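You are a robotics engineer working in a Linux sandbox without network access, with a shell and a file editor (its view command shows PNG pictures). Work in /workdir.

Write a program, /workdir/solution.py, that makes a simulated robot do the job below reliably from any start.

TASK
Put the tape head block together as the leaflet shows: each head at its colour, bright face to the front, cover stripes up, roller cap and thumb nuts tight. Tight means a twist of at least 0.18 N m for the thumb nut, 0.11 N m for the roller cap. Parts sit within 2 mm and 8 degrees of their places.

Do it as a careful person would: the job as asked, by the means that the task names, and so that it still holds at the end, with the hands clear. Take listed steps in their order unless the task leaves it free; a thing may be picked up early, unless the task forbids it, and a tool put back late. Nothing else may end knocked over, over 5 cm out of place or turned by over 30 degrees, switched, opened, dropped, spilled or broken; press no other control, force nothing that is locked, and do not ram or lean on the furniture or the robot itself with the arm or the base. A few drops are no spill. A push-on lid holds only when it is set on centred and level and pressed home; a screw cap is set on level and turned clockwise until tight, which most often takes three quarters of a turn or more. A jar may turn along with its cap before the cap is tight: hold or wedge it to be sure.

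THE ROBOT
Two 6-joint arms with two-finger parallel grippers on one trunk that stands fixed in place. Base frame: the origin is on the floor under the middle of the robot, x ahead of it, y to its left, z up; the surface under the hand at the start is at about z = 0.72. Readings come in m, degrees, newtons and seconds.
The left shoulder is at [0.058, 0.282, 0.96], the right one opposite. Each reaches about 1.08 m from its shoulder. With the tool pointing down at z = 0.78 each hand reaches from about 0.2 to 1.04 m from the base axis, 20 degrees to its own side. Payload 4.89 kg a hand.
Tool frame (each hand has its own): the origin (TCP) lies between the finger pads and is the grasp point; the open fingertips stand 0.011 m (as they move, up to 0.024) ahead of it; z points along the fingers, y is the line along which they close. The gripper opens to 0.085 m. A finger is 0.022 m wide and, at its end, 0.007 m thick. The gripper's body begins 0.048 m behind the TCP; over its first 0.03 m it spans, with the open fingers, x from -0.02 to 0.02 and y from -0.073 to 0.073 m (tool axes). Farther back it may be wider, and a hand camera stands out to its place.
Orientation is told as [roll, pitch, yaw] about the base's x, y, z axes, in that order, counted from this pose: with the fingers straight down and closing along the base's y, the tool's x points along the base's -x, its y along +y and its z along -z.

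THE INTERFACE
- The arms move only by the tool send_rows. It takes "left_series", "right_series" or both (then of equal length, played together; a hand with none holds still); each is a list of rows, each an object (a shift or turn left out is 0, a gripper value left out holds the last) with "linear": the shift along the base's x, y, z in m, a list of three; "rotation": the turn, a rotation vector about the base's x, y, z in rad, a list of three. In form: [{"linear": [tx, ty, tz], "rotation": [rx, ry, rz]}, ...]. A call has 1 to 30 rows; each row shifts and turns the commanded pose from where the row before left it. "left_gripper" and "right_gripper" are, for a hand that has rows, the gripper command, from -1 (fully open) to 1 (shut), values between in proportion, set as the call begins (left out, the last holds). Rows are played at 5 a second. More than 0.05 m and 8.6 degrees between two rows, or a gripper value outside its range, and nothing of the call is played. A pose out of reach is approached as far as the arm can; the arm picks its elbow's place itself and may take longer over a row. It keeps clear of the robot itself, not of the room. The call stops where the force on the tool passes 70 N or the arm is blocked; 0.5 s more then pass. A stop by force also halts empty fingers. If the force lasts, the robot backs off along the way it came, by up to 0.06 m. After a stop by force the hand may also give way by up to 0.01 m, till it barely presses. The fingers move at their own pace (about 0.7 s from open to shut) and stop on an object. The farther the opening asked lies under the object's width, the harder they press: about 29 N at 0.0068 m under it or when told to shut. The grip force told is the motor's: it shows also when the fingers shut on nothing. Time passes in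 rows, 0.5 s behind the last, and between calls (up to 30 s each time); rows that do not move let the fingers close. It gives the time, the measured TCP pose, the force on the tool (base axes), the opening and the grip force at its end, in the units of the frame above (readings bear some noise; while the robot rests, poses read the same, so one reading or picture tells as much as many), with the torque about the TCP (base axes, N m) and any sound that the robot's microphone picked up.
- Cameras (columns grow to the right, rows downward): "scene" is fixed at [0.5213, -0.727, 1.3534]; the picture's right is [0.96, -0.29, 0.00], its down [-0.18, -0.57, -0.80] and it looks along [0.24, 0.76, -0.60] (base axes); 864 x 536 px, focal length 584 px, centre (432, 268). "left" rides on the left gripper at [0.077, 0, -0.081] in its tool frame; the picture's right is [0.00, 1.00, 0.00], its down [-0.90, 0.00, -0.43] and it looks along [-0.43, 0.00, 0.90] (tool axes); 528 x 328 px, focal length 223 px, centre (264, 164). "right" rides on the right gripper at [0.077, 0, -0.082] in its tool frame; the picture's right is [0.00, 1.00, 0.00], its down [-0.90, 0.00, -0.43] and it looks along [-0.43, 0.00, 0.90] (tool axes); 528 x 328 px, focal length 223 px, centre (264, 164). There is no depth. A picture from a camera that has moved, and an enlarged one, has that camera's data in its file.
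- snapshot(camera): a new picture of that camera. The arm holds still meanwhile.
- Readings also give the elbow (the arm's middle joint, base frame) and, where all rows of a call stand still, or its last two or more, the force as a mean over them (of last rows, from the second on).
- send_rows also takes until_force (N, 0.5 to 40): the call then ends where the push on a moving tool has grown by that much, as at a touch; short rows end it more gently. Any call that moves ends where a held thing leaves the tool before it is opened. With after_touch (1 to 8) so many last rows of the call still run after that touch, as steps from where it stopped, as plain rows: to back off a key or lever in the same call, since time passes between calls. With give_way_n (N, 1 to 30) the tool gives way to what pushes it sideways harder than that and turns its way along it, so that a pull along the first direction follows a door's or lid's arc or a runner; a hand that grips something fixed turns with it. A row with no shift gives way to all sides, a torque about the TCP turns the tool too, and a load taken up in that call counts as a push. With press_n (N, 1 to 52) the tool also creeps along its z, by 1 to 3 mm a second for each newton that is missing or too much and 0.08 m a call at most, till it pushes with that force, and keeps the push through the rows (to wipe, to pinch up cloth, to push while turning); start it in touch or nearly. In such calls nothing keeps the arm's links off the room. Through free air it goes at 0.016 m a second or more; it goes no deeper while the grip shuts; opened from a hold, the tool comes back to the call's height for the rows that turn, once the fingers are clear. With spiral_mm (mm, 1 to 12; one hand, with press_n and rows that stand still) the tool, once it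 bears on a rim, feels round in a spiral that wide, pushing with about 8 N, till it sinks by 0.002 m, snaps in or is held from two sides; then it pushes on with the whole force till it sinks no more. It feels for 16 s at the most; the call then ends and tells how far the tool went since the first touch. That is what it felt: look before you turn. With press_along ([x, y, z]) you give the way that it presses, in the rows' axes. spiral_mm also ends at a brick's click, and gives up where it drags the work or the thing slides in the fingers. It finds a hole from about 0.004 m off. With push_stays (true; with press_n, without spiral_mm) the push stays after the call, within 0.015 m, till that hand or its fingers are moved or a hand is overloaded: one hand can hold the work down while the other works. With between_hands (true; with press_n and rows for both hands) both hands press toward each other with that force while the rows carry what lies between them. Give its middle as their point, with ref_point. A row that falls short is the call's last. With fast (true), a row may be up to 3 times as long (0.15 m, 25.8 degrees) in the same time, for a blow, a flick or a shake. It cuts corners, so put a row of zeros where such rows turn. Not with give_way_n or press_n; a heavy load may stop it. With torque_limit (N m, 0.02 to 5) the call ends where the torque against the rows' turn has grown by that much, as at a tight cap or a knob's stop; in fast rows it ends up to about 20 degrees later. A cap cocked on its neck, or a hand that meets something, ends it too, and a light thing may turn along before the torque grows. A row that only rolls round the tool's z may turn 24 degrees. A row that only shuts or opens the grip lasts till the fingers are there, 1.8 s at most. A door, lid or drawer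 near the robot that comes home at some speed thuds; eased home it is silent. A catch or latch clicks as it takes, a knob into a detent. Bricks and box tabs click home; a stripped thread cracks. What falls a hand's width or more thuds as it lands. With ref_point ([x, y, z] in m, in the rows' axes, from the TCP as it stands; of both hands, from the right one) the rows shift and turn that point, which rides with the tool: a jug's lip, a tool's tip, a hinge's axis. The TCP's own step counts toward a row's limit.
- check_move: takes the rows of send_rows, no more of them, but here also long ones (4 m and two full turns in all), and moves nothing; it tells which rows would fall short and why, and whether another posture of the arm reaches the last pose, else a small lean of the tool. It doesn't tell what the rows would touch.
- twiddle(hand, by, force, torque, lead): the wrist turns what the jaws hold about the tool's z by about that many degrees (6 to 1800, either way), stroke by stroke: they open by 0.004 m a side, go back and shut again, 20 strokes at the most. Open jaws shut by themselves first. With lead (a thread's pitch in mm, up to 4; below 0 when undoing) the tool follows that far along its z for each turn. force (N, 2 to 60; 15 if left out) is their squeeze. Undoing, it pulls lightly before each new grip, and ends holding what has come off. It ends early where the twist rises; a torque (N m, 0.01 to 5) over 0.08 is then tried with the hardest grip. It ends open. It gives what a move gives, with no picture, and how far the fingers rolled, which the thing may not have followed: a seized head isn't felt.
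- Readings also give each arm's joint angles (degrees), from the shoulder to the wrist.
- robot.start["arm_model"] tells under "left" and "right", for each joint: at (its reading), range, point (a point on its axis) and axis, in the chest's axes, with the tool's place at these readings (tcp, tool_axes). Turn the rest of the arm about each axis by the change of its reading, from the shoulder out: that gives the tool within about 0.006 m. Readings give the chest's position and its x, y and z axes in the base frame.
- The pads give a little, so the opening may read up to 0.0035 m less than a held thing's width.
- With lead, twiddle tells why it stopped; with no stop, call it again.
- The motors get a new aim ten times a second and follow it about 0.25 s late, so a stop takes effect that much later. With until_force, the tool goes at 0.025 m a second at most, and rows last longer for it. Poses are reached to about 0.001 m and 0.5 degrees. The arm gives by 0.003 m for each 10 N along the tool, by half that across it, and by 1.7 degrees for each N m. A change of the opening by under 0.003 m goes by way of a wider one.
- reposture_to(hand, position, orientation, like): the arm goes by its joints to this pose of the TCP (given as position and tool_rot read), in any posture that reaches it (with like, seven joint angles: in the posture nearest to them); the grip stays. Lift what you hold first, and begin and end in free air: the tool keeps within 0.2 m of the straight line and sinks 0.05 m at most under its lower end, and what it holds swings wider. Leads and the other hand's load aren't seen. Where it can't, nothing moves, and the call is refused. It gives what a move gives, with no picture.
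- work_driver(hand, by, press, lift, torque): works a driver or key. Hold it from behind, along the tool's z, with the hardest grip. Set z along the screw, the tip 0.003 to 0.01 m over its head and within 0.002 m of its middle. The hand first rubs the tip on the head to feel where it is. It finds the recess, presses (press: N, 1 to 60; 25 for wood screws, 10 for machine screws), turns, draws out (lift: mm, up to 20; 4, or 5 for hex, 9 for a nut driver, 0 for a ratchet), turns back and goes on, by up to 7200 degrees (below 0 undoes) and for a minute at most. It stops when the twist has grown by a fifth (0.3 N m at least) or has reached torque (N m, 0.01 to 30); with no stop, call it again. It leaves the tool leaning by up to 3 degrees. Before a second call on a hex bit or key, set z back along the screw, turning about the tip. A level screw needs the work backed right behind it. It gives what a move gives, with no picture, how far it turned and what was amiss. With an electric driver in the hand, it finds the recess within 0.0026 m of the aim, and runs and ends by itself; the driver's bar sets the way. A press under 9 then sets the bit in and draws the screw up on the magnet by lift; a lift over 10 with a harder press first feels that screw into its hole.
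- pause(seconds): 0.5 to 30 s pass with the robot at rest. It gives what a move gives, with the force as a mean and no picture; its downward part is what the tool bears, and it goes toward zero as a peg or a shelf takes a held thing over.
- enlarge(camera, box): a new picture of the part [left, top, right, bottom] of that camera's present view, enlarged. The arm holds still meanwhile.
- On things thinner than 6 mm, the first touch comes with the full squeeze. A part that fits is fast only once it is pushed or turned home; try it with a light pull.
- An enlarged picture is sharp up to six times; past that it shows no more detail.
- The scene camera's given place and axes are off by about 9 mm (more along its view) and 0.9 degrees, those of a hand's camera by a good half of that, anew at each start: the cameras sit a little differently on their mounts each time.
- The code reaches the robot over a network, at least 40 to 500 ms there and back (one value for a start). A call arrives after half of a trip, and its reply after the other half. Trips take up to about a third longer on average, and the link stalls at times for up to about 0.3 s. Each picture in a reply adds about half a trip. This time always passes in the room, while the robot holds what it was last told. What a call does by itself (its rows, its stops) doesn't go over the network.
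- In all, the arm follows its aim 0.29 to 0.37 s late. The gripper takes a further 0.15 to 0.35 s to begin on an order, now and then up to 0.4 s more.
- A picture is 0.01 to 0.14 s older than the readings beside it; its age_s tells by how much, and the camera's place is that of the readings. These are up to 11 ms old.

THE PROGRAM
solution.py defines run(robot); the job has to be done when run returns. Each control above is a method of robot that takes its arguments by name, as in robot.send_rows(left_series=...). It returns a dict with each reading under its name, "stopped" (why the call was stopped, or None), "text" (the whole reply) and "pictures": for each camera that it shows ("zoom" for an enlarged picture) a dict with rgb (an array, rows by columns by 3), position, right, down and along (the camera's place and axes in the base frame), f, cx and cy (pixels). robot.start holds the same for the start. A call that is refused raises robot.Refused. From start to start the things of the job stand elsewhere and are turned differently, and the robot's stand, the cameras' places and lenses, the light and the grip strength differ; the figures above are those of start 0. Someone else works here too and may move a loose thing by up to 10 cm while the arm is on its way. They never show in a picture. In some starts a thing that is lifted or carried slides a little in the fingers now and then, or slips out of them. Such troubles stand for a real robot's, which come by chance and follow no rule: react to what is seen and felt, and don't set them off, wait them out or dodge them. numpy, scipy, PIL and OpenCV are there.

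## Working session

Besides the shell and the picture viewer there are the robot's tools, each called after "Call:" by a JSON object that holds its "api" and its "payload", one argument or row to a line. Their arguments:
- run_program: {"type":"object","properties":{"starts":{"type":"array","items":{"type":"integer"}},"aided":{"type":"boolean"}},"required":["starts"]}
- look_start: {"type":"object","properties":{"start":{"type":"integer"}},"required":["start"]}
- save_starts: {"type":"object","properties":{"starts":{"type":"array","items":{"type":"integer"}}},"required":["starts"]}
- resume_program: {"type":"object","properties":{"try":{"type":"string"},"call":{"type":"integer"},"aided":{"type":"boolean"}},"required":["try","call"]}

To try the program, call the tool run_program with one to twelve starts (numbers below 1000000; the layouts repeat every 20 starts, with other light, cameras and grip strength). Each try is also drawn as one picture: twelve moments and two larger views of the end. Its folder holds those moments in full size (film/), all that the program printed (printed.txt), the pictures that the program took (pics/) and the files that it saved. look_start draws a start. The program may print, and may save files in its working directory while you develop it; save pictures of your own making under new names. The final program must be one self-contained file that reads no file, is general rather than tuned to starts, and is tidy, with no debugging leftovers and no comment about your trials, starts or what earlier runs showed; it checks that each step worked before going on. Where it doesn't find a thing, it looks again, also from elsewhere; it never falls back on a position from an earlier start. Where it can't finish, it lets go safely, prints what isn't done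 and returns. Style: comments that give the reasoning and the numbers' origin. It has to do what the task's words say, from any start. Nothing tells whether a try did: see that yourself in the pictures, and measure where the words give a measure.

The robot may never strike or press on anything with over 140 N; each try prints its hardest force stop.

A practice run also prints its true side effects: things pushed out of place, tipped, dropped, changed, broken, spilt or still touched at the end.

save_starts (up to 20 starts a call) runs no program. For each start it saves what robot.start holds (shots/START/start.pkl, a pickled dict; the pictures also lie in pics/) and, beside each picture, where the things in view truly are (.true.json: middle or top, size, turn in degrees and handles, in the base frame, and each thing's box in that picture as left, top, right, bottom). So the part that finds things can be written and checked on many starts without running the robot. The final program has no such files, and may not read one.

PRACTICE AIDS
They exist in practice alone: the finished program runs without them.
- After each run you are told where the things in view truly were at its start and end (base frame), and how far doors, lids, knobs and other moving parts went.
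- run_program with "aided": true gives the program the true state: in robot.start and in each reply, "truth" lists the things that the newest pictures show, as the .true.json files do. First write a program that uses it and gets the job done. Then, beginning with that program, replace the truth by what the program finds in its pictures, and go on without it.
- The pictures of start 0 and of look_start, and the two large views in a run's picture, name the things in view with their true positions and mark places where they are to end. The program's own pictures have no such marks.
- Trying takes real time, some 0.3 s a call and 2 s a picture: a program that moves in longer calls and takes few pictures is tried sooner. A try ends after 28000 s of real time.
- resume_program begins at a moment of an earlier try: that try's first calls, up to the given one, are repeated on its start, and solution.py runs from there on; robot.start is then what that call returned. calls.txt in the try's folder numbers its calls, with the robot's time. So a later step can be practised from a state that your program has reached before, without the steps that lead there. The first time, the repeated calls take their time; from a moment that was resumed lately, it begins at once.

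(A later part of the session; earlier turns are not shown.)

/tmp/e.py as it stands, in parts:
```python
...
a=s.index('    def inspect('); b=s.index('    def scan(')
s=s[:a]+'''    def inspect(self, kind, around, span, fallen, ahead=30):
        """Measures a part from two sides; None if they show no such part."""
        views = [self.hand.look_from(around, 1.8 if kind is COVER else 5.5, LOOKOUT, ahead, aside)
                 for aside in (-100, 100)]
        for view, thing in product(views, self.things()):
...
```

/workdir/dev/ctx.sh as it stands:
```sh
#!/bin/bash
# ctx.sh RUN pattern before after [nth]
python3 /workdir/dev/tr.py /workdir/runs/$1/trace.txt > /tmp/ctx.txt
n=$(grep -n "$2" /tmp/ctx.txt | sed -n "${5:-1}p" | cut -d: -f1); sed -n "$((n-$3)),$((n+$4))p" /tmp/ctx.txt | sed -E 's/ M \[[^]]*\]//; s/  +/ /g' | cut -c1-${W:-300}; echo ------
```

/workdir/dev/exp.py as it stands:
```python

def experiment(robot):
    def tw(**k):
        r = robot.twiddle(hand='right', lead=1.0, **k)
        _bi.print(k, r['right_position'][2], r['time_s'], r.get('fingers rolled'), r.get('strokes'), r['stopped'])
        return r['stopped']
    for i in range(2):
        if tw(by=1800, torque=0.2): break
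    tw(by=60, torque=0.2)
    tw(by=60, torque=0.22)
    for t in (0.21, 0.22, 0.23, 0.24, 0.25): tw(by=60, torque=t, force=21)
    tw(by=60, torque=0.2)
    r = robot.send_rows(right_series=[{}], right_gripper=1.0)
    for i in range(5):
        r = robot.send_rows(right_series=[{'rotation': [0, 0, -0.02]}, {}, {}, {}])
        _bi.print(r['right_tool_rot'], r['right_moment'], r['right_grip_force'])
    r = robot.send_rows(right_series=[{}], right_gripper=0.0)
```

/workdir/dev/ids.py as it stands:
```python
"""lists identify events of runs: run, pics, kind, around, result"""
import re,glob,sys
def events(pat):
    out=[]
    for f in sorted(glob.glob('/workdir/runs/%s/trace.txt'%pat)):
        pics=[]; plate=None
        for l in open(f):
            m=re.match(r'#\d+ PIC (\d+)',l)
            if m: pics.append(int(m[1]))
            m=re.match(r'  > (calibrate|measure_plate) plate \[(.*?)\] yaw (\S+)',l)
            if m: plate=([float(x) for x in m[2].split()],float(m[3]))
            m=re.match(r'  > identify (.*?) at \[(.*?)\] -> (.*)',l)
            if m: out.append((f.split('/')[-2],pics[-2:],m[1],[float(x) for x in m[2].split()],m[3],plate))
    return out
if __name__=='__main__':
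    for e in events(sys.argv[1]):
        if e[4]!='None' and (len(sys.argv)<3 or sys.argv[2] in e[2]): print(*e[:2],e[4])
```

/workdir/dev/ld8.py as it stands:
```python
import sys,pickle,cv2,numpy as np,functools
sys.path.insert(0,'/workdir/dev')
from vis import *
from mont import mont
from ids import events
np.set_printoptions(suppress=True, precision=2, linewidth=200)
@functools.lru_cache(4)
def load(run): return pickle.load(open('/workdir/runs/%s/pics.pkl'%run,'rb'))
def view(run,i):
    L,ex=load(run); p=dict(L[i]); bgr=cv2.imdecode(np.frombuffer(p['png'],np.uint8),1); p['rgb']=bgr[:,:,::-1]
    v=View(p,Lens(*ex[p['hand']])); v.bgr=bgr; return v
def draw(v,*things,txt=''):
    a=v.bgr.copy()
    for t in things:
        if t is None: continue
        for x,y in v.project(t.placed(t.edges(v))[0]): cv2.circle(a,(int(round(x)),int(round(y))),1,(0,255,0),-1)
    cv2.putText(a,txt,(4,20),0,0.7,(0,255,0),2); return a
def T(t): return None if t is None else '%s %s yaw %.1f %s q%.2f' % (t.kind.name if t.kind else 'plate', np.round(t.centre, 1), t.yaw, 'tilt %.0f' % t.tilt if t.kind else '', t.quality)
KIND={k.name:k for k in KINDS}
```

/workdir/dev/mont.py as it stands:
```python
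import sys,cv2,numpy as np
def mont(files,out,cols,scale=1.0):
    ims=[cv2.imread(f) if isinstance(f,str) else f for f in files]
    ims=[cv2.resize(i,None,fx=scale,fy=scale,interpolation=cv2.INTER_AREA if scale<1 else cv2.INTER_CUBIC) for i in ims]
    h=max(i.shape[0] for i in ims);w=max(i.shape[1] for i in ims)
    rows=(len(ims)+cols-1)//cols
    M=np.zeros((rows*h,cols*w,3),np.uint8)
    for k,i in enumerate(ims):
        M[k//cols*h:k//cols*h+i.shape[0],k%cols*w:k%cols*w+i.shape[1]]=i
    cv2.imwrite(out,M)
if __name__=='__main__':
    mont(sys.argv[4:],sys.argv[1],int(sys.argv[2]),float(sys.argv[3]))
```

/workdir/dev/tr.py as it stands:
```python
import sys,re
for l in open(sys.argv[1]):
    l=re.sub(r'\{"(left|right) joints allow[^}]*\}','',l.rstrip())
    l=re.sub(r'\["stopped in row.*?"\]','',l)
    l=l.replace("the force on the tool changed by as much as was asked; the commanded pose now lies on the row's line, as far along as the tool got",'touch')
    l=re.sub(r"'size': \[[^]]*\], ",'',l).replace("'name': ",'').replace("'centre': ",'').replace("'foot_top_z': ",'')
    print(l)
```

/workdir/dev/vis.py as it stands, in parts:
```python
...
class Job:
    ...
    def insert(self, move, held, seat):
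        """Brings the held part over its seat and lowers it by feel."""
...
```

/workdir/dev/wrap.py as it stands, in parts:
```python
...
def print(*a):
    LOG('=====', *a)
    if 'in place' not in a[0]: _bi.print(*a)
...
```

```bash
cd /workdir && dev/ctx.sh 011_start108 "labels do not" 13 0; dev/ctx.sh 011_start110 "labels do not" 12 0;  grep -h "> measure_plate" runs/011_*/trace.txt | awk '{print $NF}' | sort | uniq -c | awk '{printf $2":"$1" "}'
```

```text
#754 L 10r [ -53.5 -225.9 0. ] -> [ 755.3 -116.2 1032.5] [0.3, -10.4, 0.0] F [-0.2, -0.2, 0.53] w 85.4/0 t 1506.1 cpu 4.1 
#755 PIC 368 left [157.0, 9.0, 450.0, 191.0]
#756 L 8r [ 55.5 157.4 0. ] -> [ 810.1 40. 1032. ] [0.2, -0.3, 0.0] F [0.12, 0.14, -0.46] w 85.4/0 t 1508.7 
#757 PIC 369 left [51.0, 2.0, 344.0, 184.0]
 > identify head cover at [781. -57. 774.] -> head cover [775.2 -54.6 784.5] yaw 131.0 tilt 0 q0.67
#758 L 8r [ 9.6 -89.3 -150. ] -> [818. -49.2 880.7] [0.2, -3.0, -0.2] F [0.53, -0.33, -0.6] w 85.4/0 t 1537.1 cpu 25.8 
#759 PIC 370 left [79.0, 24.0, 372.0, 206.0]
#760 L 9r [-121. 46.3 150. ] -> [ 700. -3.3 1029.8] [0.2, -0.1, -0.1] F [-0.61, 0.47, 0.15] w 85.4/0 t 1539.9 
#761 PIC 371 left [101.0, 26.0, 431.0, 231.0]
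#762 L 9r [ 125. -45.7 -150. ] -> [822.7 -48.8 878.9] [0.1, -3.0, 0.0] F [0.71, -0.05, -0.04] w 85.4/0 t 1545.3 cpu 2.6 
#763 PIC 372 left [78.0, 24.0, 372.0, 206.0]
#764 L 9r [-125. 45.7 150. ] -> [ 697.4 -1.5 1029.1] [0.2, 0.0, -0.2] F [-0.64, 0.17, 0.13] w 85.4/0 t 1548.2 
#765 PIC 373 left [100.0, 27.0, 430.0, 232.0]
===== head cover: the plate's labels do not show clearly
------
#487 PIC 211 right [287.0, 66.0, 383.0, 126.0]
#488 R 8r [-35.3 164.6 0. ] -> [ 669.1 189.2 1029.2] [-0.1, -7.5, 0.2] F [0.27, 0.51, 0.14] w 38.8/0 t 1020.9 
#489 PIC 212 right [169.0, 69.0, 265.0, 129.0]
 > identify thumb nut at [675. 126. 792.] -> thumb nut [674.4 125.6 791.3] yaw 0.0 tilt 0 q0.91
#490 R 9r [ 126.6 -94.5 -150. ] -> [793.4 95.5 880.6] [-0.1, -3.2, -0.1] F [0.62, -0.07, -0.06] w 38.8/0 t 1024.2 cpu 0.7 
#491 PIC 213 right [161.0, 23.0, 455.0, 205.0]
#492 R 9r [-96. -95.8 150. ] -> [ 696.4 -0.8 1030.2] [0.0, 0.0, 0.0] F [-0.31, -0.08, 0.06] w 38.8/0 t 1026.8 
#493 PIC 214 right [99.0, 28.0, 429.0, 233.0]
#494 R 9r [ 96. 95.6 -150. ] -> [794.1 94.9 880.3] [-0.1, -3.1, 0.0] F [0.52, 0.39, -0.06] w 38.8/0 t 1031.7 cpu 2.3 
#495 PIC 215 right [162.0, 22.0, 455.0, 205.0]
#496 R 9r [-96. -95.6 150. ] -> [ 698.8 1.5 1030. ] [0.0, 0.0, 0.0] F [-0.6, -0.69, 0.16] w 38.8/0 t 1034.4 
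#497 PIC 216 right [98.0, 27.0, 428.0, 232.0]
===== thumb nut: the plate's labels do not show clearly
------
q0.61:2 q0.62:1 q0.80:12 q0.81:2 q0.82:2 q0.83:1 q0.86:1 q0.89:1 q0.90:1 q0.91:12 q0.92:5 q0.93:8 q0.94:2 q0.95:8 q0.96:13 q0.97:8 q0.98:6 q0.99:18 q1.00:187 
```

```bash
cd /workdir && cat > /tmp/s.py <<'E'
import sys,re,glob; sys.path.insert(0,'/workdir/dev')
from ld8 import *
S=[('011_start110',213),('011_start110',215)]
for f in sorted(glob.glob('runs/011_*/trace.txt')):
    r=f.split('/')[1]
    if r[-3:] in ('108','114'): continue
    for l in open(f):
        m=re.match(r'#\d+ PIC (\d+)',l)
        if m: i=int(m[1])
        if '> measure_plate' in l and float(l.split('q')[-1])<0.915: S.append((r,i)); print(r,i,l.strip())
mont([draw(view(r,i),txt='%s %d'%(r[4:],i)) for r,i in S[:9]],'/tmp/a.png',3,0.8)
E
python3 /tmp/s.py
```

```text
011_start110 204 > measure_plate plate [751.6  78.9 748. ] yaw -19.8  q0.62
011_start110 209 > measure_plate plate [751.4  78.9 748. ] yaw -19.8  q0.61
011_start110 219 > measure_plate plate [751.3  79.1 748. ] yaw -19.8  q0.61
011_start111 60 > measure_plate plate [ 758.9 -125.9  748. ] yaw -178.1  q0.90
011_start111 81 > measure_plate plate [ 758.8 -126.   748. ] yaw -178.1  q0.91
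011_start111 88 > measure_plate plate [ 759.1 -125.9  748. ] yaw -178.2  q0.89
011_start115 70 > measure_plate plate [747.2  57.6 748. ] yaw -169.9  q0.91
011_start115 73 > measure_plate plate [747.2  57.9 748. ] yaw -169.9  q0.91
011_start115 77 > measure_plate plate [747.2  57.9 748. ] yaw -169.9  q0.91
011_start115 80 > measure_plate plate [747.3  57.6 748. ] yaw -169.9  q0.91
011_start115 84 > measure_plate plate [747.3  57.9 748. ] yaw -169.9  q0.91
011_start115 87 > measure_plate plate [747.   57.6 748. ] yaw -169.9  q0.91
011_start115 91 > measure_plate plate [747.3  57.7 748. ] yaw -169.9  q0.91
011_start115 94 > measure_plate plate [747.3  57.7 748. ] yaw -169.9  q0.91
011_start115 105 > measure_plate plate [747.2  57.7 748. ] yaw -169.9  q0.91
011_start115 115 > measure_plate plate [747.2  57.9 748. ] yaw -169.9  q0.91
011_start115 119 > measure_plate plate [747.2  57.7 748. ] yaw -169.9  q0.91
```

View /tmp/a.png

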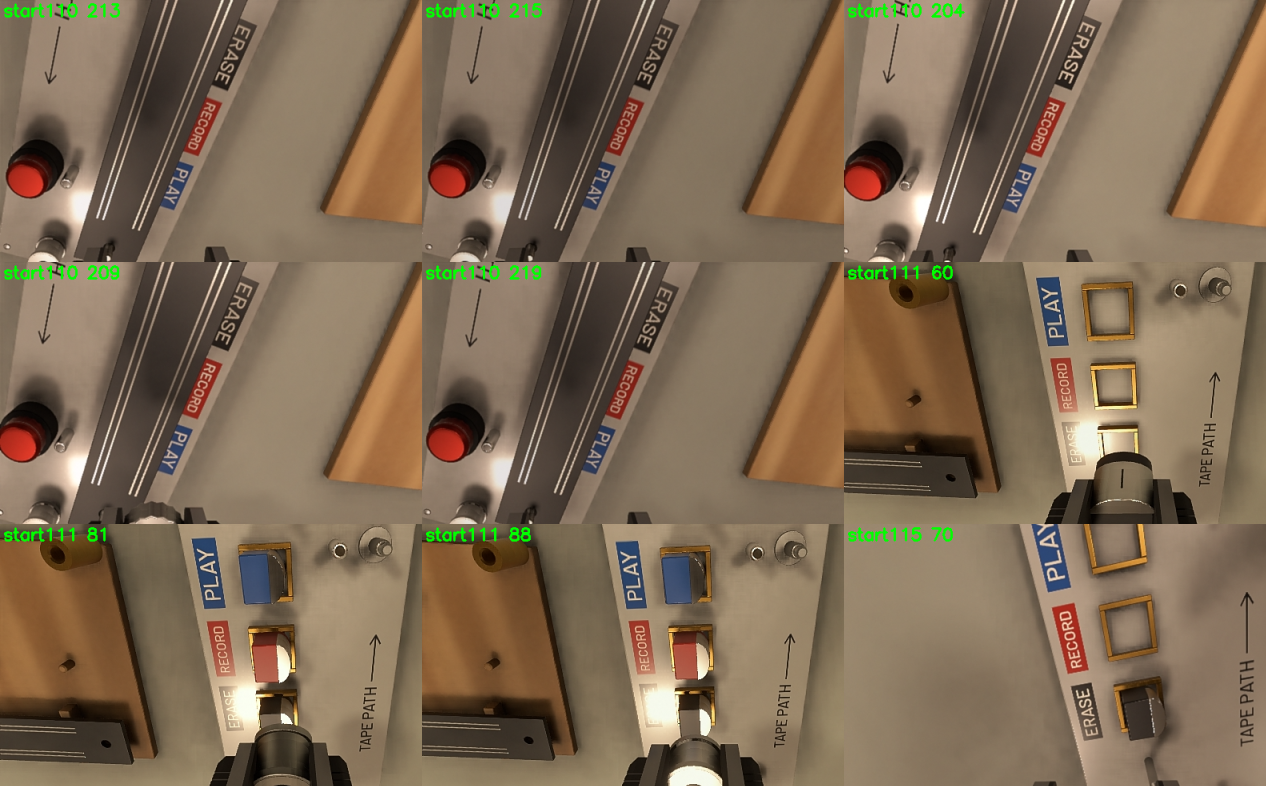

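```bash
cd /workdir && ls && wc -l src/*.py && cat dev/build.sh && cat src/e_job.py
```

```text
dev
pics
runs
shots
solution.py
src
start0
  257 src/a_models.py
  375 src/b_vision.py
  203 src/c_hand.py
  165 src/d_plan.py
  337 src/e_job.py
 1337 total
cd /workdir; cat src/*.py > dev/vis.py; cat src/*.py dev/spy.py dev/exp.py dev/wrap.py $1 > solution.py; python3 -c "import solution"; rm -rf __pycache__


# ------------------------------------------------------------------------------------------
# The job
# ------------------------------------------------------------------------------------------

ATTEMPTS = 14       # moves and setbacks for one seat; an upside-down part alone takes five
TILE = np.array([95, 150, 0])       # the piece of table in one enlarged picture, less overlap


class Stuck(Exception):
    """There is no way to go on."""


class Job:
    """What is known about the table, and the steps that change it."""

    def __init__(self, robot):
        self.hand, self.idle = Hand(robot, "left"), Hand(robot, "right")
        self.plate = self.room = None
        self.loose = []             # parts that were seen and are not in the hand
        self.doubtful = []          # poor fits, for when a search finds nothing better
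        self.felt = []              # points where the fingers met something unseen
        self.done = []              # seats
        self.tight = None           # the seat whose part was last screwed tight

    def change_hands(self):
        self.hand.park()
        self.hand, self.idle = self.idle, self.hand

    def things(self):
        return self.loose + [seat.filled(self.plate) for seat in self.done]

    def missing(self, kinds):
        needed = Counter(seat.kind for seat in SEATS if seat.kind in kinds and seat not in self.done)
        return list(needed - Counter(part.kind for part in self.loose))

    def planner(self, part):
        others = [thing.points[::2] for thing in self.things() if thing is not part]
        return Planner((self.hand, self.idle), self.plate, others + self.felt, self.room)

    # Looking

    def overlook_plate(self):
        """The plate's rough pose, from high up."""
        for x, y in ((730, 0), (650, 150), (820, -150), (820, 150), (650, -150)):
            plate = find_plate(self.hand.look_from(np.array([x, y, DECK]), 1.6, LOOKOUT, -30))
            if plate.quality > 0.6:
                return plate
        raise Stuck("the head plate is nowhere to be seen")

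    def calibrate_camera(self):
        """Two heights, two leans and two turns of the hand separate the mount's six errors."""
        hand = self.hand
        for shift in (0, 25, -25):      # from elsewhere, glare falls on other places
            rough = self.overlook_plate()
            point = rough.centre + rough.turn @ [shift, 40, 0]
            views = [hand.look(point, 1.6)] + [hand.look_from(point, 1.6, *station) for station in (
                (905, 35, 0, 0, 10), (850, -30, 0, 0, -17), (850, 0, 80, 85),
                (850, 0, 110 * hand.sign), (850, 0, -80, -85))]
            self.plate = calibrate(views, rough)
            if self.plate.quality > 0.86:       # a single view that is mistaken costs more
                return
        raise Stuck(f"the {hand.side} camera's views of the plate do not agree")

    def measure_plate(self):
        """The plate stands loose and creeps under the work, so it is measured for each part."""
        for _ in range(2):
            # From beside the labels, so that a held part does not hide them.
            aside = 110 if self.hand.load and self.hand.load.part.kind is COVER else 30
            point = self.plate.centre + self.plate.turn @ [0, 62, 0]
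            view = self.hand.look_from(point, 1.8, TRANSIT + 30, 40, aside * self.hand.sign)
            plate = fit_plate(view, self.plate, 3)
            if plate.quality > 0.6:
                self.plate = plate
                return
            self.plate = self.overlook_plate()
        raise Setback("the plate's labels do not show clearly")

    def inspect(self, kind, around, span, least, fallen=True, ahead=30):
        """Measures a part from two sides, and notes it if the fit has at least that quality."""
        views = [self.hand.look_from(around, 1.8 if kind is COVER else 5.5, LOOKOUT, ahead, aside)
                 for aside in (-100, 100)]
        for view, thing in product(views, self.things()):
            if thing.kind.shape is kind.shape:
                view.ignore(thing)
        part = identify(views, kind, around, span, fallen)
        if not part:
            return
        for support in (TABLE, BOARD, RAILS):
            if abs(part.foot - support) < 3.5:
                part = part.standing_at(at_height(part.centre, support))
        # An empty head frame looks like a head that has sunk into the deck.
        on_deck = kind is not COVER and on_plate(self.plate, part.centre, -5)
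        height = part.foot - (DECK if on_deck else TABLE)
        if height > -5 and part.quality >= least:
            self.loose.append(part)
        elif -5 < height < 25:
            self.doubtful.append(part)

    def scan(self, tiles, kinds, known, fallen):
        """Rough sightings of these kinds on some tiles of the table, the likeliest first."""
        middle = tiles.mean(0)
        if middle[1] * self.hand.sign < -50:
            self.change_hands()
        self.hand.go_above(middle, LOOKOUT, -20)
        self.hand.set_fingers(85)       # out of the picture's middle
        small = list({kind.shape: kind for kind in kinds if kind is not COVER}.values())
        pictures = [(tile, 3.7, small) for tile in tiles if small]
        pictures += [(middle, 1.2, [COVER])] * (COVER in kinds)
        sightings, least = [], 0.42 if fallen else 0.52     # a fallen part may lie askew
        for point, zoom, sought in pictures:
            view = self.hand.look(point, zoom)
            for thing in known:
                view.ignore(thing)
            for _ in range(6):
                fits = [detect([view], kind, point, 320 / zoom, 15, fallen) for kind in sought]
                fits = [fit for fit in fits if fit.quality > least]
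                if not fits:
                    break
                best = max(fits, key=lambda fit: evidence([view], fit))
                if soundness([view], best) > least:
                    sightings.append((replace(best, quality=soundness([view], best)), view))
                view.ignore(best)
                sought = [fit.kind for fit in fits]
        return sorted(sightings, key=lambda sighting: -sighting[0].quality)

    def hunt(self, kinds, around, fallen=True):
        """Searches the table, outwards from a place, until none of these kinds is missing.

        The table is covered twice by blocks of 3 x 3 tiles. The second set is shifted by half
        a tile, and also looks on top of the things that are known.
        """
        blocks, count = [], len(self.loose)
        for second, i, j in product((0, 1), range(-2, 3), range(-2, 3)):
            steps = np.array(list(product((-1, 0, 1), (-1, 0, 1), [0]))) + [3 * i, 3 * j, 0]
            tiles = at_height(around[:3], TABLE + 20) + TILE * (steps + second / 2)
            tiles = tiles[(np.abs(tiles[:, 0] - 750) < 320) & (np.abs(tiles[:, 1]) < 600)]  # in reach
            if len(tiles):
                blocks.append((apart(tiles, around).min() + 330 * second, second, tiles))
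        for _, second, tiles in sorted(blocks, key=lambda block: block[0]):
            sought = self.missing(kinds)
            if not sought:
                break
            shapes = {kind.shape for kind in (sought if second else set(KINDS) - {COVER})}
            known = [thing for thing in self.things() if thing.kind.shape in shapes]
            for sighting, view in self.scan(tiles, sought, known, fallen)[:4 + 4 * len(sought)]:
                pixel = view.project(sighting.centre)
                fresh = all(apart(view.on_level(pixel, part.centre[2]), part.centre) > 14
                            for part in self.loose[count:])
                if fresh and sighting.kind.shape in [kind.shape for kind in self.missing(kinds)]:
                    level = DECK if on_plate(self.plate, view.on_level(pixel, DECK + 8)) else TABLE
                    self.inspect(sighting.kind, view.on_level(pixel, level + 26), 24, CLEAR, fallen)
        for kind in self.missing(kinds):
            fits = [part for part in self.doubtful if part.kind is kind]
            self.loose += sorted(fits, key=lambda part: part.quality)[-1:]
        self.doubtful = []

    # Handling

    def grasp(self, part, grip):
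        """Grips a loose part. Returns it as the picture shows it, in the tool's frame."""
        if grip.hand is self.idle:
            self.change_hands()
        hand, size = self.hand, max(part.kind.shape.size)
        hand.travel(raised(grip.pose, 45), grip.width + SLACK)
        self.loose.remove(part)     # after any setback from here on, it is looked for anew
        seen = best_fit([hand.look(part.centre, 1 if part.kind is COVER else 3)], [part], 8)
        if seen.quality < 0.45:
            raise Setback("the part is no longer where it was")
        pose = carried(grip.pose, part, seen)
        hand.settle(raised(pose, 45), 0.8, size)
        if hand.feel(pose[2], 5):
            if hand.pose[2] > pose[2] + 1.5:
                tips = rectangle(16, grip.width + SLACK + 8, 5, z=fingertips(grip.width) - 3)[:, :3]
                self.felt.append(hand.pose[:3] + tips[np.abs(tips[:, 0]) < 7] @ hand.axes.T)
                raise Setback("the fingers met something on the way down")
            hand.move(raised(hand.aim, 1))
        hand.set_fingers(0)
        closed = hand.opening
        if abs(closed - grip.width) > 5:    # the pads give by up to 3.5
            hand.set_fingers(grip.width + SLACK)
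            raise Setback(f"the fingers closed to {closed:.0f} mm instead of {grip.width:.0f}")
        hand.load, self.felt = grip, []
        centred = (seen.centre - hand.pose[:3]) @ hand.axes * [1, 0, 1]
        return self.in_fingers(replace(seen, centre=centred, turn=axes_of(pose).T @ seen.turn))

    def in_fingers(self, held):
        """Measures a held part anew; both poses are in the tool's frame."""
        hand = self.hand
        view = hand.look(hand.pose[:3] + hand.axes @ held.centre, 1 if held.kind is COVER else 3)
        seen = refine([view], replace(held, centre=hand.pose[:3] + hand.axes @ held.centre,
                                      turn=hand.axes @ held.turn))
        return replace(held, centre=(seen.centre - hand.pose[:3]) @ hand.axes, quality=seen.quality)

    def let_go(self):
        width, self.hand.load = self.hand.load.width, None
        self.hand.set_fingers(width + SLACK)

    def set_down(self, move):
        """Lowers the held part onto the table by feel, as it may hang askew or lower."""
        self.hand.travel(raised(move.pose, 50))
        if not self.hand.feel(move.pose[2] - 12, 3):
            raise Setback("the table is not felt under the part")
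        self.let_go()
        self.inspect(move.goal.kind, move.goal.centre, 16, DOUBTFUL)

    def insert(self, move, held, seat):
        """Brings the held part over its seat and lowers it by feel."""
        hand, before = self.hand, self.plate
        self.measure_plate()
        pose, goal = carried(move.pose, before, self.plate), seat.filled(self.plate)
        hand.travel(at_height(pose, TRANSIT))
        now = self.in_fingers(held)
        # Two pictures of a firm hold agree to 0.8 mm. One camera cannot tell a slide downwards
        # from one forwards, so a part that has slid is set down and gripped anew.
        if np.linalg.norm(now.centre - held.centre) > 1.4 or now.quality < 0.6 * held.quality:
            raise Setback("the part has shifted in the fingers")
        pose[:3] = goal.centre + UP * seat.thread - axes_of(pose) @ now.centre
        above = raised(pose, seat.entry + 5 - seat.foot - seat.thread)
        hand.move(above)
        hand.settle(above, 0.45, max(seat.kind.shape.size))
        hand.feel(pose[2] - 3, 4)
        # The plate slides at 15 N. Heights are felt to 0.4 mm, and a part on a rim is 2 higher.
        if hand.pose[2] > pose[2] + 1.2:
            hand.press(10, spiral_mm=3)
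        else:
            hand.press(6 if seat.thread else 10)
        if hand.pose[2] > pose[2] + 3:
            raise Setback(f"the part stays {hand.pose[2] - pose[2]:.0f} mm above its seat")

    def screw(self, seat):
        """Turns the part down until it takes well over the twist that the task asks for."""
        hand, least, ample = self.hand, 1.05 * seat.kind.twist, 1.4 * seat.kind.twist
        # On a rim of 26 mm the pads slip at 0.01 N m for each newton of the grip.
        firm = float(np.clip(0.0093 * hand.grip_force, least, ample))
        hand.load = self.tight = None
        for torque in [firm] * 4 + [least] * 2:     # a call gets through two and a half turns
            if "torque asked for" in hand.twiddle(by=1800, torque=torque):
                self.tight = seat
                break
        if self.tight and torque < ample:           # a weak grip adds all that it has
            hand.twiddle(by=15, torque=ample, force=60)

    # The order of work

    def step(self, seat):
        """Does the next move towards filling a seat; tells whether it is filled."""
        grip = self.hand.load
        if grip:
            self.set_down(self.detour(grip.part, seat, grip))
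        part = self.part_for(seat)
        there = apart(part.centre, seat.filled(self.plate).centre) < 8
        if there:
            self.measure_plate()
            if seat.holds(self.plate, part) and (not seat.thread or self.tight is seat):
                self.loose.remove(part)
                return True
        direct = self.planner(part).to_seat(part, seat)
        move = direct or self.planner(part).tip(part) or self.detour(part, seat)
        held = self.grasp(part, move.grip)
        # 10 N is far more than a part weighs, and too little to lift the plate.
        if not self.hand.feel(self.hand.pose[2] + 12, 10):
            if not direct:
                self.set_down(move)
                return False
            self.insert(move, held, seat)
        elif not (there and direct and seat.thread):    # else it is on its thread already
            self.let_go()
            raise Setback("the part does not come up")
        if seat.thread:
            self.screw(seat)
        else:
            self.let_go()
        self.inspect(seat.kind, seat.filled(self.plate).centre, 6, DOUBTFUL, fallen=False)
        return False

    def part_for(self, seat):
        """The nearest part for a seat. A lost one is looked for in the seat, then all around."""
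        place, lost_at = seat.filled(self.plate).centre, self.hand.pose
        if self.missing([seat.kind]):
            self.inspect(seat.kind, place, 20, CLEAR, ahead=90)
            self.hunt([seat.kind], lost_at)
        parts = [part for part in self.loose if part.kind is seat.kind]
        if not parts:
            raise Stuck(f"a {seat.kind.name} is nowhere to be seen")
        return min(parts, key=lambda part: apart(part.centre, place))

    def detour(self, part, seat, grip=None):
        move = self.planner(part).aside(part, seat, grip)
        if not move:
            raise Stuck(f"no way was found to bring the {part.kind.name} to its seat")
        return move

    def fill(self, seat):
        for _ in range(ATTEMPTS):
            try:
                if self.step(seat):
                    self.done.append(seat)
                    print(f"{seat.kind.name}: in place" + " and tight" * bool(seat.thread))
                    return
            except Setback as setback:
                print(f"{seat.kind.name}: {setback}")
        raise Stuck(f"the {seat.kind.name} does not go into its seat")

    def assemble(self):
        # The heads and rollers are laid out to the left, the fixings to the right.
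        for seats, y in ((SEATS[6:], -290), (SEATS[:6], 340)):
            self.change_hands()
            self.calibrate_camera()
            self.room = self.room or bare_table(
                self.hand.look_from(np.array([560, 0, TABLE]), 1, LOOKOUT), self.plate)
            self.hunt([seat.kind for seat in seats], np.array([770, y, TABLE]), fallen=False)
        for seat in SEATS:
            self.fill(seat)

    def finish(self):
        """Sets down whatever is still held, on a bare spot if it can, and takes the hand away."""
        grip = self.hand.load
        if grip:
            move = self.planner(grip.part).aside(grip.part, SEATS[len(self.done)], grip)
            if move:
                self.hand.travel(raised(move.pose, 50))
            self.hand.feel(TABLE, 3)
            self.let_go()
        self.hand.park()


def run(robot):
    job = Job(robot)
    for phase in (job.assemble, job.finish):
        try:
            phase()
        except (Stuck, Setback, robot.Refused) as reason:
            print(f"Stopped: {reason}.")
    undone = [seat.kind.name for seat in SEATS if seat not in job.done]
    print("Not done: " + ", ".join(undone) if undone else "The tape head block is complete.")
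```

```bash
cd /workdir && cat src/a_models.py src/c_hand.py
```

```text
"""Puts the tape head block together in the order of its leaflet.

Both hand cameras are calibrated on the plate's printed labels and survey the table. Things
are found by their edges, because the metal parts look anything from dark to blinding white.
Each part is looked at again from close by, gripped, measured in the fingers, lowered by feel
and checked in its seat. A part that was moved or has slipped is searched for anew; one that
lies on its side, or that no single arm can bring, goes by way of a free spot on the table.

Lengths are in mm and angles in degrees; only the robot's own calls use m and rad.
"""
from collections import Counter
from dataclasses import dataclass, field, replace
from functools import cached_property
from itertools import product

import cv2
import numpy as np
from scipy.interpolate import RegularGridInterpolator
from scipy.spatial.transform import Rotation

# ------------------------------------------------------------------------------------------
# Shapes. A model is an array of edge points, each with the edge's direction (n x 6), in the
# thing's own frame. All sizes were measured in calibrated close-up pictures of the parts.
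# ------------------------------------------------------------------------------------------

TABLE = 720.0               # from the task
BOARD = TABLE + 10.0        # top of the wooden parts boards
RAILS = BOARD + 12.0        # the cover waits on two rails
DECK = TABLE + 28.0         # top of the head plate
UP = np.array([0.0, 0.0, 1.0])


def turned(x=0.0, y=0.0, z=0.0):
    """The matrix of a rotation vector in degrees."""
    return cv2.Rodrigues(np.radians(np.array([x, y, z], float)))[0]


def wrap(angle, period=360.0):
    return (angle + period / 2) % period - period / 2


def bearing(vector):
    return float(np.degrees(np.arctan2(vector[1], vector[0])))


def apart(a, b):
    """Distance between places, seen from above."""
    return np.linalg.norm(a[..., :2] - b[..., :2], axis=-1)


def line(a, b, step=1.8):
    """Edge points between two corners, keeping off the corners themselves."""
    a, b = np.array(a, float), np.array(b, float)
    length = np.linalg.norm(b - a)
    share = np.linspace(0, 1, max(int(length / step), 1) + 2)[1:-1, None]
    return np.hstack([a + share * (b - a), np.tile((b - a) / length, (len(share), 1))])


def rectangle(length, width, step, x=0.0, y=0.0, z=0.0):
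    corners = [(x + i * length / 2, y + j * width / 2, z)
               for i, j in ((-1, -1), (1, -1), (1, 1), (-1, 1))]
    return np.vstack([line(corners[k - 1], corners[k], step) for k in range(4)])


def ring(radius, z=0.0, n=30, x=0.0, y=0.0, span=(0.0, 360.0), squash=1.0):
    a = np.radians(span[0] + (np.arange(n) + 0.5) / n * (span[1] - span[0]))
    along = np.c_[-np.sin(a), squash * np.cos(a), np.zeros(n)]
    return np.c_[x + radius * np.cos(a), y + squash * radius * np.sin(a), np.full(n, z),
                 along / np.linalg.norm(along, axis=1, keepdims=True)]


def lifted(model, z):
    return model + [0, 0, z, 0, 0, 0]


@dataclass(frozen=True, eq=False)
class Shape:
    """A solid of stacked prisms. Heights count from its foot, its own frame from its middle."""
    size: tuple             # along its x (where the fingers hold it), y and z
    slabs: tuple            # (anticlockwise outline, bottom, top) of each prism
    marks: tuple            # further edges: holes, corners and colour borders
    bare: float             # height of it that stays below the fingertips
    period: float = 0.0     # turn after which it looks the same; 0 if it is round
    reversible: bool = False

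    @cached_property
    def wires(self):
        rims = [lifted(outline, z) for outline, *ends in self.slabs for z in ends]
        return np.vstack(rims + list(self.marks))

    def edges(self, eye):
        """The edges and contours that show from a place in the shape's own frame."""
        eye = eye + UP * self.size[2] / 2
        edges, solids = [self.wires], []
        for outline, low, high in self.slabs:
            normals = np.cross(outline[:, 3:], UP)
            offsets = (normals * outline[:, :3]).sum(1)
            solids.append((np.vstack([normals, UP, -UP]), np.r_[offsets, high, -low]))
            facing = normals @ eye - offsets
            for i in np.flatnonzero(facing * np.roll(facing, 1) < 0):
                graze = outline[i if abs(facing[i]) < abs(facing[i - 1]) else i - 1, :3]
                edges.append(line(graze + UP * low, graze + UP * high))
        edges = np.vstack(edges)
        rays = eye - edges[:, :3]
        rays /= np.linalg.norm(rays, axis=1, keepdims=True)
        shows = np.abs((rays * edges[:, 3:]).sum(1)) < 0.85     # not seen nearly end-on
        for normals, offsets in solids:
            # A ray is blocked if it enters all of a prism's half-spaces before it leaves one.
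            # The prism is taken 0.15 smaller, so that it does not hide its own near edges.
            speed = rays @ normals.T + 1e-9
            crossing = (offsets - 0.15 - edges[:, :3] @ normals.T) / speed
            shows &= (np.where(speed < 0, crossing, 0).max(1)
                      > np.where(speed > 0, crossing, np.inf).min(1))
        return lifted(edges[shows], -self.size[2] / 2)


HEAD_FACE = ring(11.8, n=18, y=-3.2, span=(180, 360), squash=0.66)     # the front is at -y
HEAD = Shape(
    (24, 22, 26.2),
    ((np.vstack([HEAD_FACE, line((11.8, -3.2, 0), (11.8, 10.8, 0)),
                 line((11.8, 10.8, 0), (-11.8, 10.8, 0)),
                 line((-11.8, 10.8, 0), (-11.8, -3.2, 0))]), 0, 26.2),),
    (line((-11.8, -3.2, 26.2), (11.8, -3.2, 26.2), 1.2), lifted(HEAD_FACE, 6.5),
     *(line((x, y, z), (x, y, 26.2)) for x in (-11.8, 11.8) for y, z in ((-3.2, 6.5), (10.8, 0)))),
    bare=11, period=360)
SPOOL = Shape((21, 21, 22), ((ring(11.6), 0, 3), (ring(10.5), 3, 19), (ring(11.6), 19, 22)),
              (ring(4.3, 0), ring(4.3, 22)), bare=3, reversible=True)
WHEEL = Shape((32, 32, 18), ((ring(15.9), 0.4, 17.6),),
              tuple(ring(r, z, 20) for r in (8, 5.35) for z in (0, 18)), bare=3, reversible=True)
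KNOB = Shape((26, 26, 14), ((ring(12.5), 0, 12),), (ring(10.45, 14), ring(3.7, 0)), bare=4.5)
TUBE = Shape((16, 16, 32), ((ring(8, n=24), 0, 32),), (ring(4.4, 0, 20), ring(4.4, 32, 20)),
             bare=8, reversible=True)
STRIP = Shape((42, 208, 4), ((rectangle(41.6, 207.6, 5), 0, 4),),
              (*(ring(3.8, z, 16, y=y) for y in (-88, 88) for z in (0, 4)),
               *(line((x, -68, 4.3), (x, 68, 4.3), 10) for x in (-14.8, -9.2, 9.2, 14.8))),  # stripes
              bare=-3, period=180)
COLLARED = Shape((26, 26, 14), ((ring(7), 0, 3.2), (ring(12.1), 3.2, 13.6)),
                 (ring(3.6, 0), ring(3.6, 14)), bare=3)


@dataclass(frozen=True, eq=False)
class Kind:
    name: str
    shape: Shape
    tint: str = ""          # its paint; the unpainted and the black parts have none
    twist: float = 0.0      # N m that the task asks of a threaded part


ERASE = Kind("erase head", HEAD)
RECORD = Kind("record head", HEAD, "red")
PLAY = Kind("playback head", HEAD, "blue")
GUIDE = Kind("guide roller", SPOOL)
PINCH = Kind("pinch roller", WHEEL)
CAP = Kind("roller cap", KNOB, "red", twist=0.11)
PILLAR = Kind("spacer pillar", TUBE)
COVER = Kind("head cover", STRIP)
NUT = Kind("thumb nut", COLLARED, twist=0.18)
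KINDS = (ERASE, RECORD, PLAY, GUIDE, PINCH, CAP, PILLAR, COVER, NUT)


@dataclass(frozen=True, eq=False)
class Thing:
    """A part, or the plate, as it was last seen."""
    centre: np.ndarray
    turn: np.ndarray
    kind: Kind = None
    quality: float = 0.0    # share of its model's edges that the pictures showed

    def placed(self, model):
        """A model's points and directions in the base frame."""
        return model[:, :3] @ self.turn.T + self.centre, model[:, 3:] @ self.turn.T

    def nudged(self, change):
        return replace(self, centre=self.centre + change[:3], turn=turned(*change[3:6]) @ self.turn)

    def edges(self, view):
        return self.kind.shape.edges((view.place - self.centre) @ self.turn)

    @cached_property
    def points(self):
        shape = self.kind.shape
        return self.placed(lifted(shape.wires, -shape.size[2] / 2))[0]

    @property
    def foot(self):
        return self.points[:, 2].min()

    @property
    def yaw(self):
        return bearing(self.turn[:, 0])

    @property
    def tilt(self):
        """How far it is from upright."""
        upward = abs(self.turn[2, 2]) if self.kind.shape.reversible else self.turn[2, 2]
        return float(np.degrees(np.arccos(np.clip(upward, -1, 1))))

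    @property
    def looks_round(self):
        return not self.kind.shape.period and abs(self.turn[2, 2]) > 0.7

    def standing_at(self, place):
        return replace(self, centre=place + UP * (self.centre[2] - self.foot))

    def levelled(self):
        """The pose that it falls into on level ground."""
        nearest = np.abs(self.turn[2]).argmax()
        axis = np.cross(self.turn[:, nearest] * np.sign(self.turn[2, nearest]), UP)
        sine = np.linalg.norm(axis) + 1e-9
        return self.nudged(np.r_[0, 0, 0, axis / sine * np.degrees(np.arcsin(sine))])


# The plate's frame has its origin in the middle of the deck and the labels towards +y.
LABELS = np.vstack([rectangle(38, 13, 2, x, 52) for x in (-46, 0, 46)])
PLATE = np.vstack([LABELS[::2], rectangle(299, 129, 6)])


def on_plate(plate, points, margin=0.0):
    aside = np.abs((points - plate.centre) @ plate.turn[:, :2])
    return np.all(aside < np.add((150, 65), margin), axis=-1)


@dataclass(frozen=True, eq=False)
class Seat:
    """A part's place, in the plate's frame."""
    kind: Kind
    x: float
    y: float
    foot: float
    entry: float            # top of the frame or pin that the part is lowered onto
    thread: float = 0.0     # how far it is screwed down, at 1 mm a turn
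    yaw: float = 0.0

    def filled(self, plate):
        """The part as it sits in this seat."""
        centre = [self.x, self.y, self.foot + self.kind.shape.size[2] / 2]
        return Thing(plate.centre + plate.turn @ centre, plate.turn @ turned(z=self.yaw), self.kind)

    def holds(self, plate, part):
        """The task's 2 mm and 8 degrees; heights are seen less sharply, but also felt."""
        goal, period = self.filled(plate), self.kind.shape.period
        return (apart(part.centre, goal.centre) < 2 and abs(part.foot - goal.foot) < 3
                and part.tilt < 8 and (not period or abs(wrap(part.yaw - goal.yaw, period)) < 8))


SEATS = (       # in the leaflet's order
    Seat(ERASE, -46, 18, 0, 6), Seat(RECORD, 0, 18, 0, 6), Seat(PLAY, 46, 18, 0, 6),
    Seat(GUIDE, -128, -22, 3, 27.5), Seat(GUIDE, 128, -22, 3, 27.5),
    Seat(PINCH, 58, -42.7, 3, 29.5), Seat(CAP, 58, -42.7, 22, 29.5, thread=4),
    Seat(PILLAR, -88, 18, 0, 48), Seat(PILLAR, 88, 18, 0, 48), Seat(COVER, 0, 18, 32, 48, yaw=90),
    Seat(NUT, -88, 18, 37, 48, thread=6), Seat(NUT, 88, 18, 37, 48, thread=6))

FIXTURES = np.vstack([      # the tops of the deck, the head frames, the pins and the capstan
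    *(rectangle(300, width, 8) for width in range(130, 0, -16)),
    *(rectangle(31, 29, 3, s.x, s.y, s.entry) for s in SEATS if s.kind.shape is HEAD),
    *(ring(3.5, s.entry, 8, s.x, s.y) for s in SEATS if s.kind in (GUIDE, PINCH, PILLAR)),
    ring(4, 24, 8, 58, -21)])


# ------------------------------------------------------------------------------------------
# Hands. A tool pose is (x, y, z, yaw, lean, roll). The lean is a turn about the line along
# which the fingers close, so an upright part can be gripped at any lean.
# ------------------------------------------------------------------------------------------

CAMERA = np.array([76.8, 0.0, -81.5])       # in the tool frame, as the task gives it
CAMERA_AXES = np.array([[0, 1, 0], [-0.903, 0, -0.43], [-0.43, 0, 0.903]]).T
PICTURE = np.array([528, 328])
TRANSIT = DECK + 102    # the longest part hangs 40 under the TCP and clears the studs by 14
LOOKOUT = TABLE + 310   # the fingertips pass over the leaflet, which stands 266 high


class Setback(Exception):
    """A step did not go as it should; the text says what was seen or felt."""


def tool_pose(place, yaw, lean=0.0):
    return np.r_[place[:3], yaw, lean, 0.0]


def axes_of(pose):
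    return turned(z=pose[3]) @ turned(y=pose[4]) @ turned(x=pose[5]) * [-1, 1, -1]


def at_height(pose, z):
    return np.r_[pose[:2], z, pose[3:]]


def raised(pose, by):
    return at_height(pose, pose[2] + by)


def carried(pose, before, after):
    """Where a tool pose ends if it goes along with a thing."""
    turn = after.turn @ before.turn.T
    angles = Rotation.from_matrix(turn @ axes_of(pose) * [-1, 1, -1]).as_euler("ZYX", degrees=True)
    return np.r_[after.centre + turn @ (pose[:3] - before.centre), angles]


def fingertips(opening):
    """How far the tips stand ahead of the TCP: 24 shut and 11 open, on an arc between."""
    return 24 - 13 * (opening / 85) ** 2.5


class Hand:
    """One arm with its gripper and camera."""

    def __init__(self, robot, side):
        self.robot, self.side = robot, side
        self.sign = 1 if side == "left" else -1
        self.shoulder = np.array([60.0, 420.0 * self.sign, 960.0])  # on the first joint's axis
        self.load = None                # the grip in which it holds a part
        self.read(robot.start)
        self.aim = self.pose.copy()     # rows count from the commanded pose, which is not told
        picture = robot.start["pictures"][side]
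        self.focal = picture["f"]
        offset = 1000 * np.asarray(picture["position"]) - self.pose[:3] - self.axes @ CAMERA
        self.lens = Lens(offset * [1, 1, 0])

    def read(self, reply):
        self.pose = self.unwound(np.r_[1000 * np.array(reply[self.side + "_position"]),
                                       reply[self.side + "_tool_rot"][::-1]])
        self.axes = axes_of(self.pose)
        self.opening = 1000 * reply[self.side + "_opening"]
        self.grip_force = reply[self.side + "_grip_force"]

    def arm(self, pose):
        """The arm's heading, its stretch and the turn of its last joint at a tool pose.

        The link lengths are those of the robot's arm model: the wrist's axes cross 242 behind
        the TCP, 134.5 beside the plane of the arm and 100 from the forearm's end.
        """
        x, _, z = axes_of(pose).T
        wrist = pose[:3] - 242 * z - self.shoulder
        heading = np.arctan2(wrist[1], wrist[0]) + self.sign * np.arcsin(
            134.5 / max(np.hypot(*wrist[:2]), 134.5))
        link = np.cross(z, [-np.sin(heading), np.cos(heading), 0])
        link /= np.linalg.norm(link)
        end = wrist - 100 * link
        stretch = np.hypot(end[:2] @ [np.cos(heading), np.sin(heading)], end[2])
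        turn = np.arctan2(z @ np.cross(link, x), -link @ x)
        return np.degrees(heading), stretch, np.degrees(turn)

    def unwound(self, pose):
        """The same pose with its yaw counted the way that the last joint has to turn."""
        heading, _, turn = self.arm(pose)
        return np.r_[pose[:3], heading + turn + wrap(pose[3] - heading - turn), pose[4:]]

    def strain(self, pose, margin=8):
        """How awkward a pose is: about 0 to 30, or infinite if the arm should not go there.

        The arm is straight at 817 mm and its last joint ends at 175 degrees. A tool that leans
        far out of the arm's plane lines up two wrist joints, and the arm may then change its
        posture. Least strain means: fingers down, camera towards the robot, on the own side.
        """
        heading, stretch, turn = self.arm(pose)
        askew = abs(pose[4] * np.sin(np.radians(pose[3] - heading)))
        across = -self.sign * pose[1]
        if stretch > 817 - margin or abs(turn) > 175 - margin or askew > 35 or across > 330:
            return np.inf
        return (turn / 50) ** 2 + (abs(pose[4]) + askew) / 3 + max(across, 0) / 50

    def drawn_in(self, pose, by):
        inward = (self.shoulder - pose[:3])[:2]
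        return np.r_[pose[:2] + by * inward / np.linalg.norm(inward), pose[2:]]

    def rows(self, goals):
        rows = []
        for goal in goals:
            change = self.unwound(goal) - self.aim
            # A row may be 50 mm and 8.6 degrees long.
            count = int(max(np.linalg.norm(change[:3]) / 45, np.linalg.norm(change[3:]) / 8)) + 1
            for _ in range(count):
                before, self.aim = self.aim, self.aim + change / count
                turn = Rotation.from_matrix(axes_of(self.aim) @ axes_of(before).T)
                rows.append({"linear": (change[:3] / count / 1000).tolist(),
                             "rotation": turn.as_rotvec().tolist()})
        return rows

    def send(self, goals, rest=0, opening=None, **options):
        """Plays rows through the goals; returns why the robot stopped early, if it did."""
        rows = self.rows(goals) + [{"linear": [0, 0, 0]}] * rest
        if opening is not None:
            options[self.side + "_gripper"] = float(1 - opening / 42.5)
        stopped = None
        while rows and not stopped:
            reply = self.robot.send_rows(**{self.side + "_series": rows[:30]}, **options)
            del rows[:30]
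            self.read(reply)
            stopped = reply["stopped"] or ("out of reach" in reply["text"] and "out of reach")
        if stopped or "press_n" in options:
            self.aim = self.pose.copy()
        if self.load and (self.opening < 6 or "left the tool" in str(stopped)):
            self.load = None
            raise Setback("the part has slipped out of the fingers")
        return stopped

    def move(self, *goals, opening=None):
        stopped = self.send(goals, 2, opening)
        if stopped:
            raise Setback(f"the {self.side} arm stopped: {stopped}")

    def feel(self, z, force):
        """Goes slowly to a height; tells whether something stopped the hand on the way."""
        return bool(self.send([raised(self.aim, z - self.pose[2])], until_force=force))

    def press(self, force, **options):
        self.send([], 5, press_n=force, press_along=[0, 0, -1], **options)

    def set_fingers(self, opening):
        self.send([], 1, opening)

    def twiddle(self, **options):
        """Turns what the fingers hold along a thread of 1 mm pitch; returns why that ended."""
        reply = self.robot.twiddle(hand=self.side, lead=1.0, **options)
        self.read(reply)
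        self.aim = self.pose.copy()
        return reply["stopped"] or ""

    def travel(self, goal, opening=None):
        """Goes up, across above everything on the table, and down to the goal."""
        start, end = (at_height(p, max(p[2], TRANSIT)) for p in (self.aim, self.unwound(goal)))
        # A leaning tool that turns needs more reach on the way than at either end.
        direct = np.isfinite([self.strain(pose, 2) for pose in np.linspace(start, end, 12)]).all()
        detour = [] if direct else [self.drawn_in(pose, 150) for pose in (start, end)]
        self.move(start, *detour, end, goal, opening=opening)

    def settle(self, goal, tolerance, size):
        """Works off the millimetre or two of play in the joints, for a part of this size."""
        for _ in range(3):
            miss = self.unwound(goal) - self.pose
            if max(np.hypot(*miss[:2]), size / 2 * np.radians(np.abs(miss[3:5]).max())) < tolerance:
                return
            self.move(self.aim + miss)

    def park(self):
        """Clear of the work, of the other arm and of its camera's view."""
        self.travel(tool_pose([480, 520 * self.sign, 1000], 0))

    def look(self, point, zoom):
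        """An enlarged picture around a point."""
        seen = ((point[:3] - self.pose[:3]) @ self.axes - CAMERA) @ CAMERA_AXES
        half = PICTURE / 2 / zoom
        middle = np.clip(PICTURE / 2 + self.focal * seen[:2] / seen[2], half, PICTURE - half)
        box = np.rint(np.r_[middle - half, middle + half]).tolist()
        view = View(self.robot.enlarge(camera=self.side, box=box)["pictures"]["zoom"], self.lens)
        # The arm creeps on a little after a move, and the camera's place is the later reading.
        self.pose[:2] = (view.given_place - self.axes @ CAMERA)[:2]
        return view

    def go_above(self, point, height, ahead=0.0, aside=0.0, yaw=0.0, lean=0.0):
        """Brings the camera over a point, or slantwise as near as the arm gets."""
        pose = at_height(tool_pose(point[:3] + turned(z=yaw) @ [ahead, aside, 0], yaw, lean), height)
        while self.arm(pose)[1] > 795:
            pose = self.drawn_in(pose, 10)
            pose[4] -= 1.5 * np.cos(np.radians(yaw))    # keeps the point in the picture
        self.travel(pose)

    def look_from(self, point, zoom, *station):
        self.go_above(point, *station)
        return self.look(point, zoom)
```

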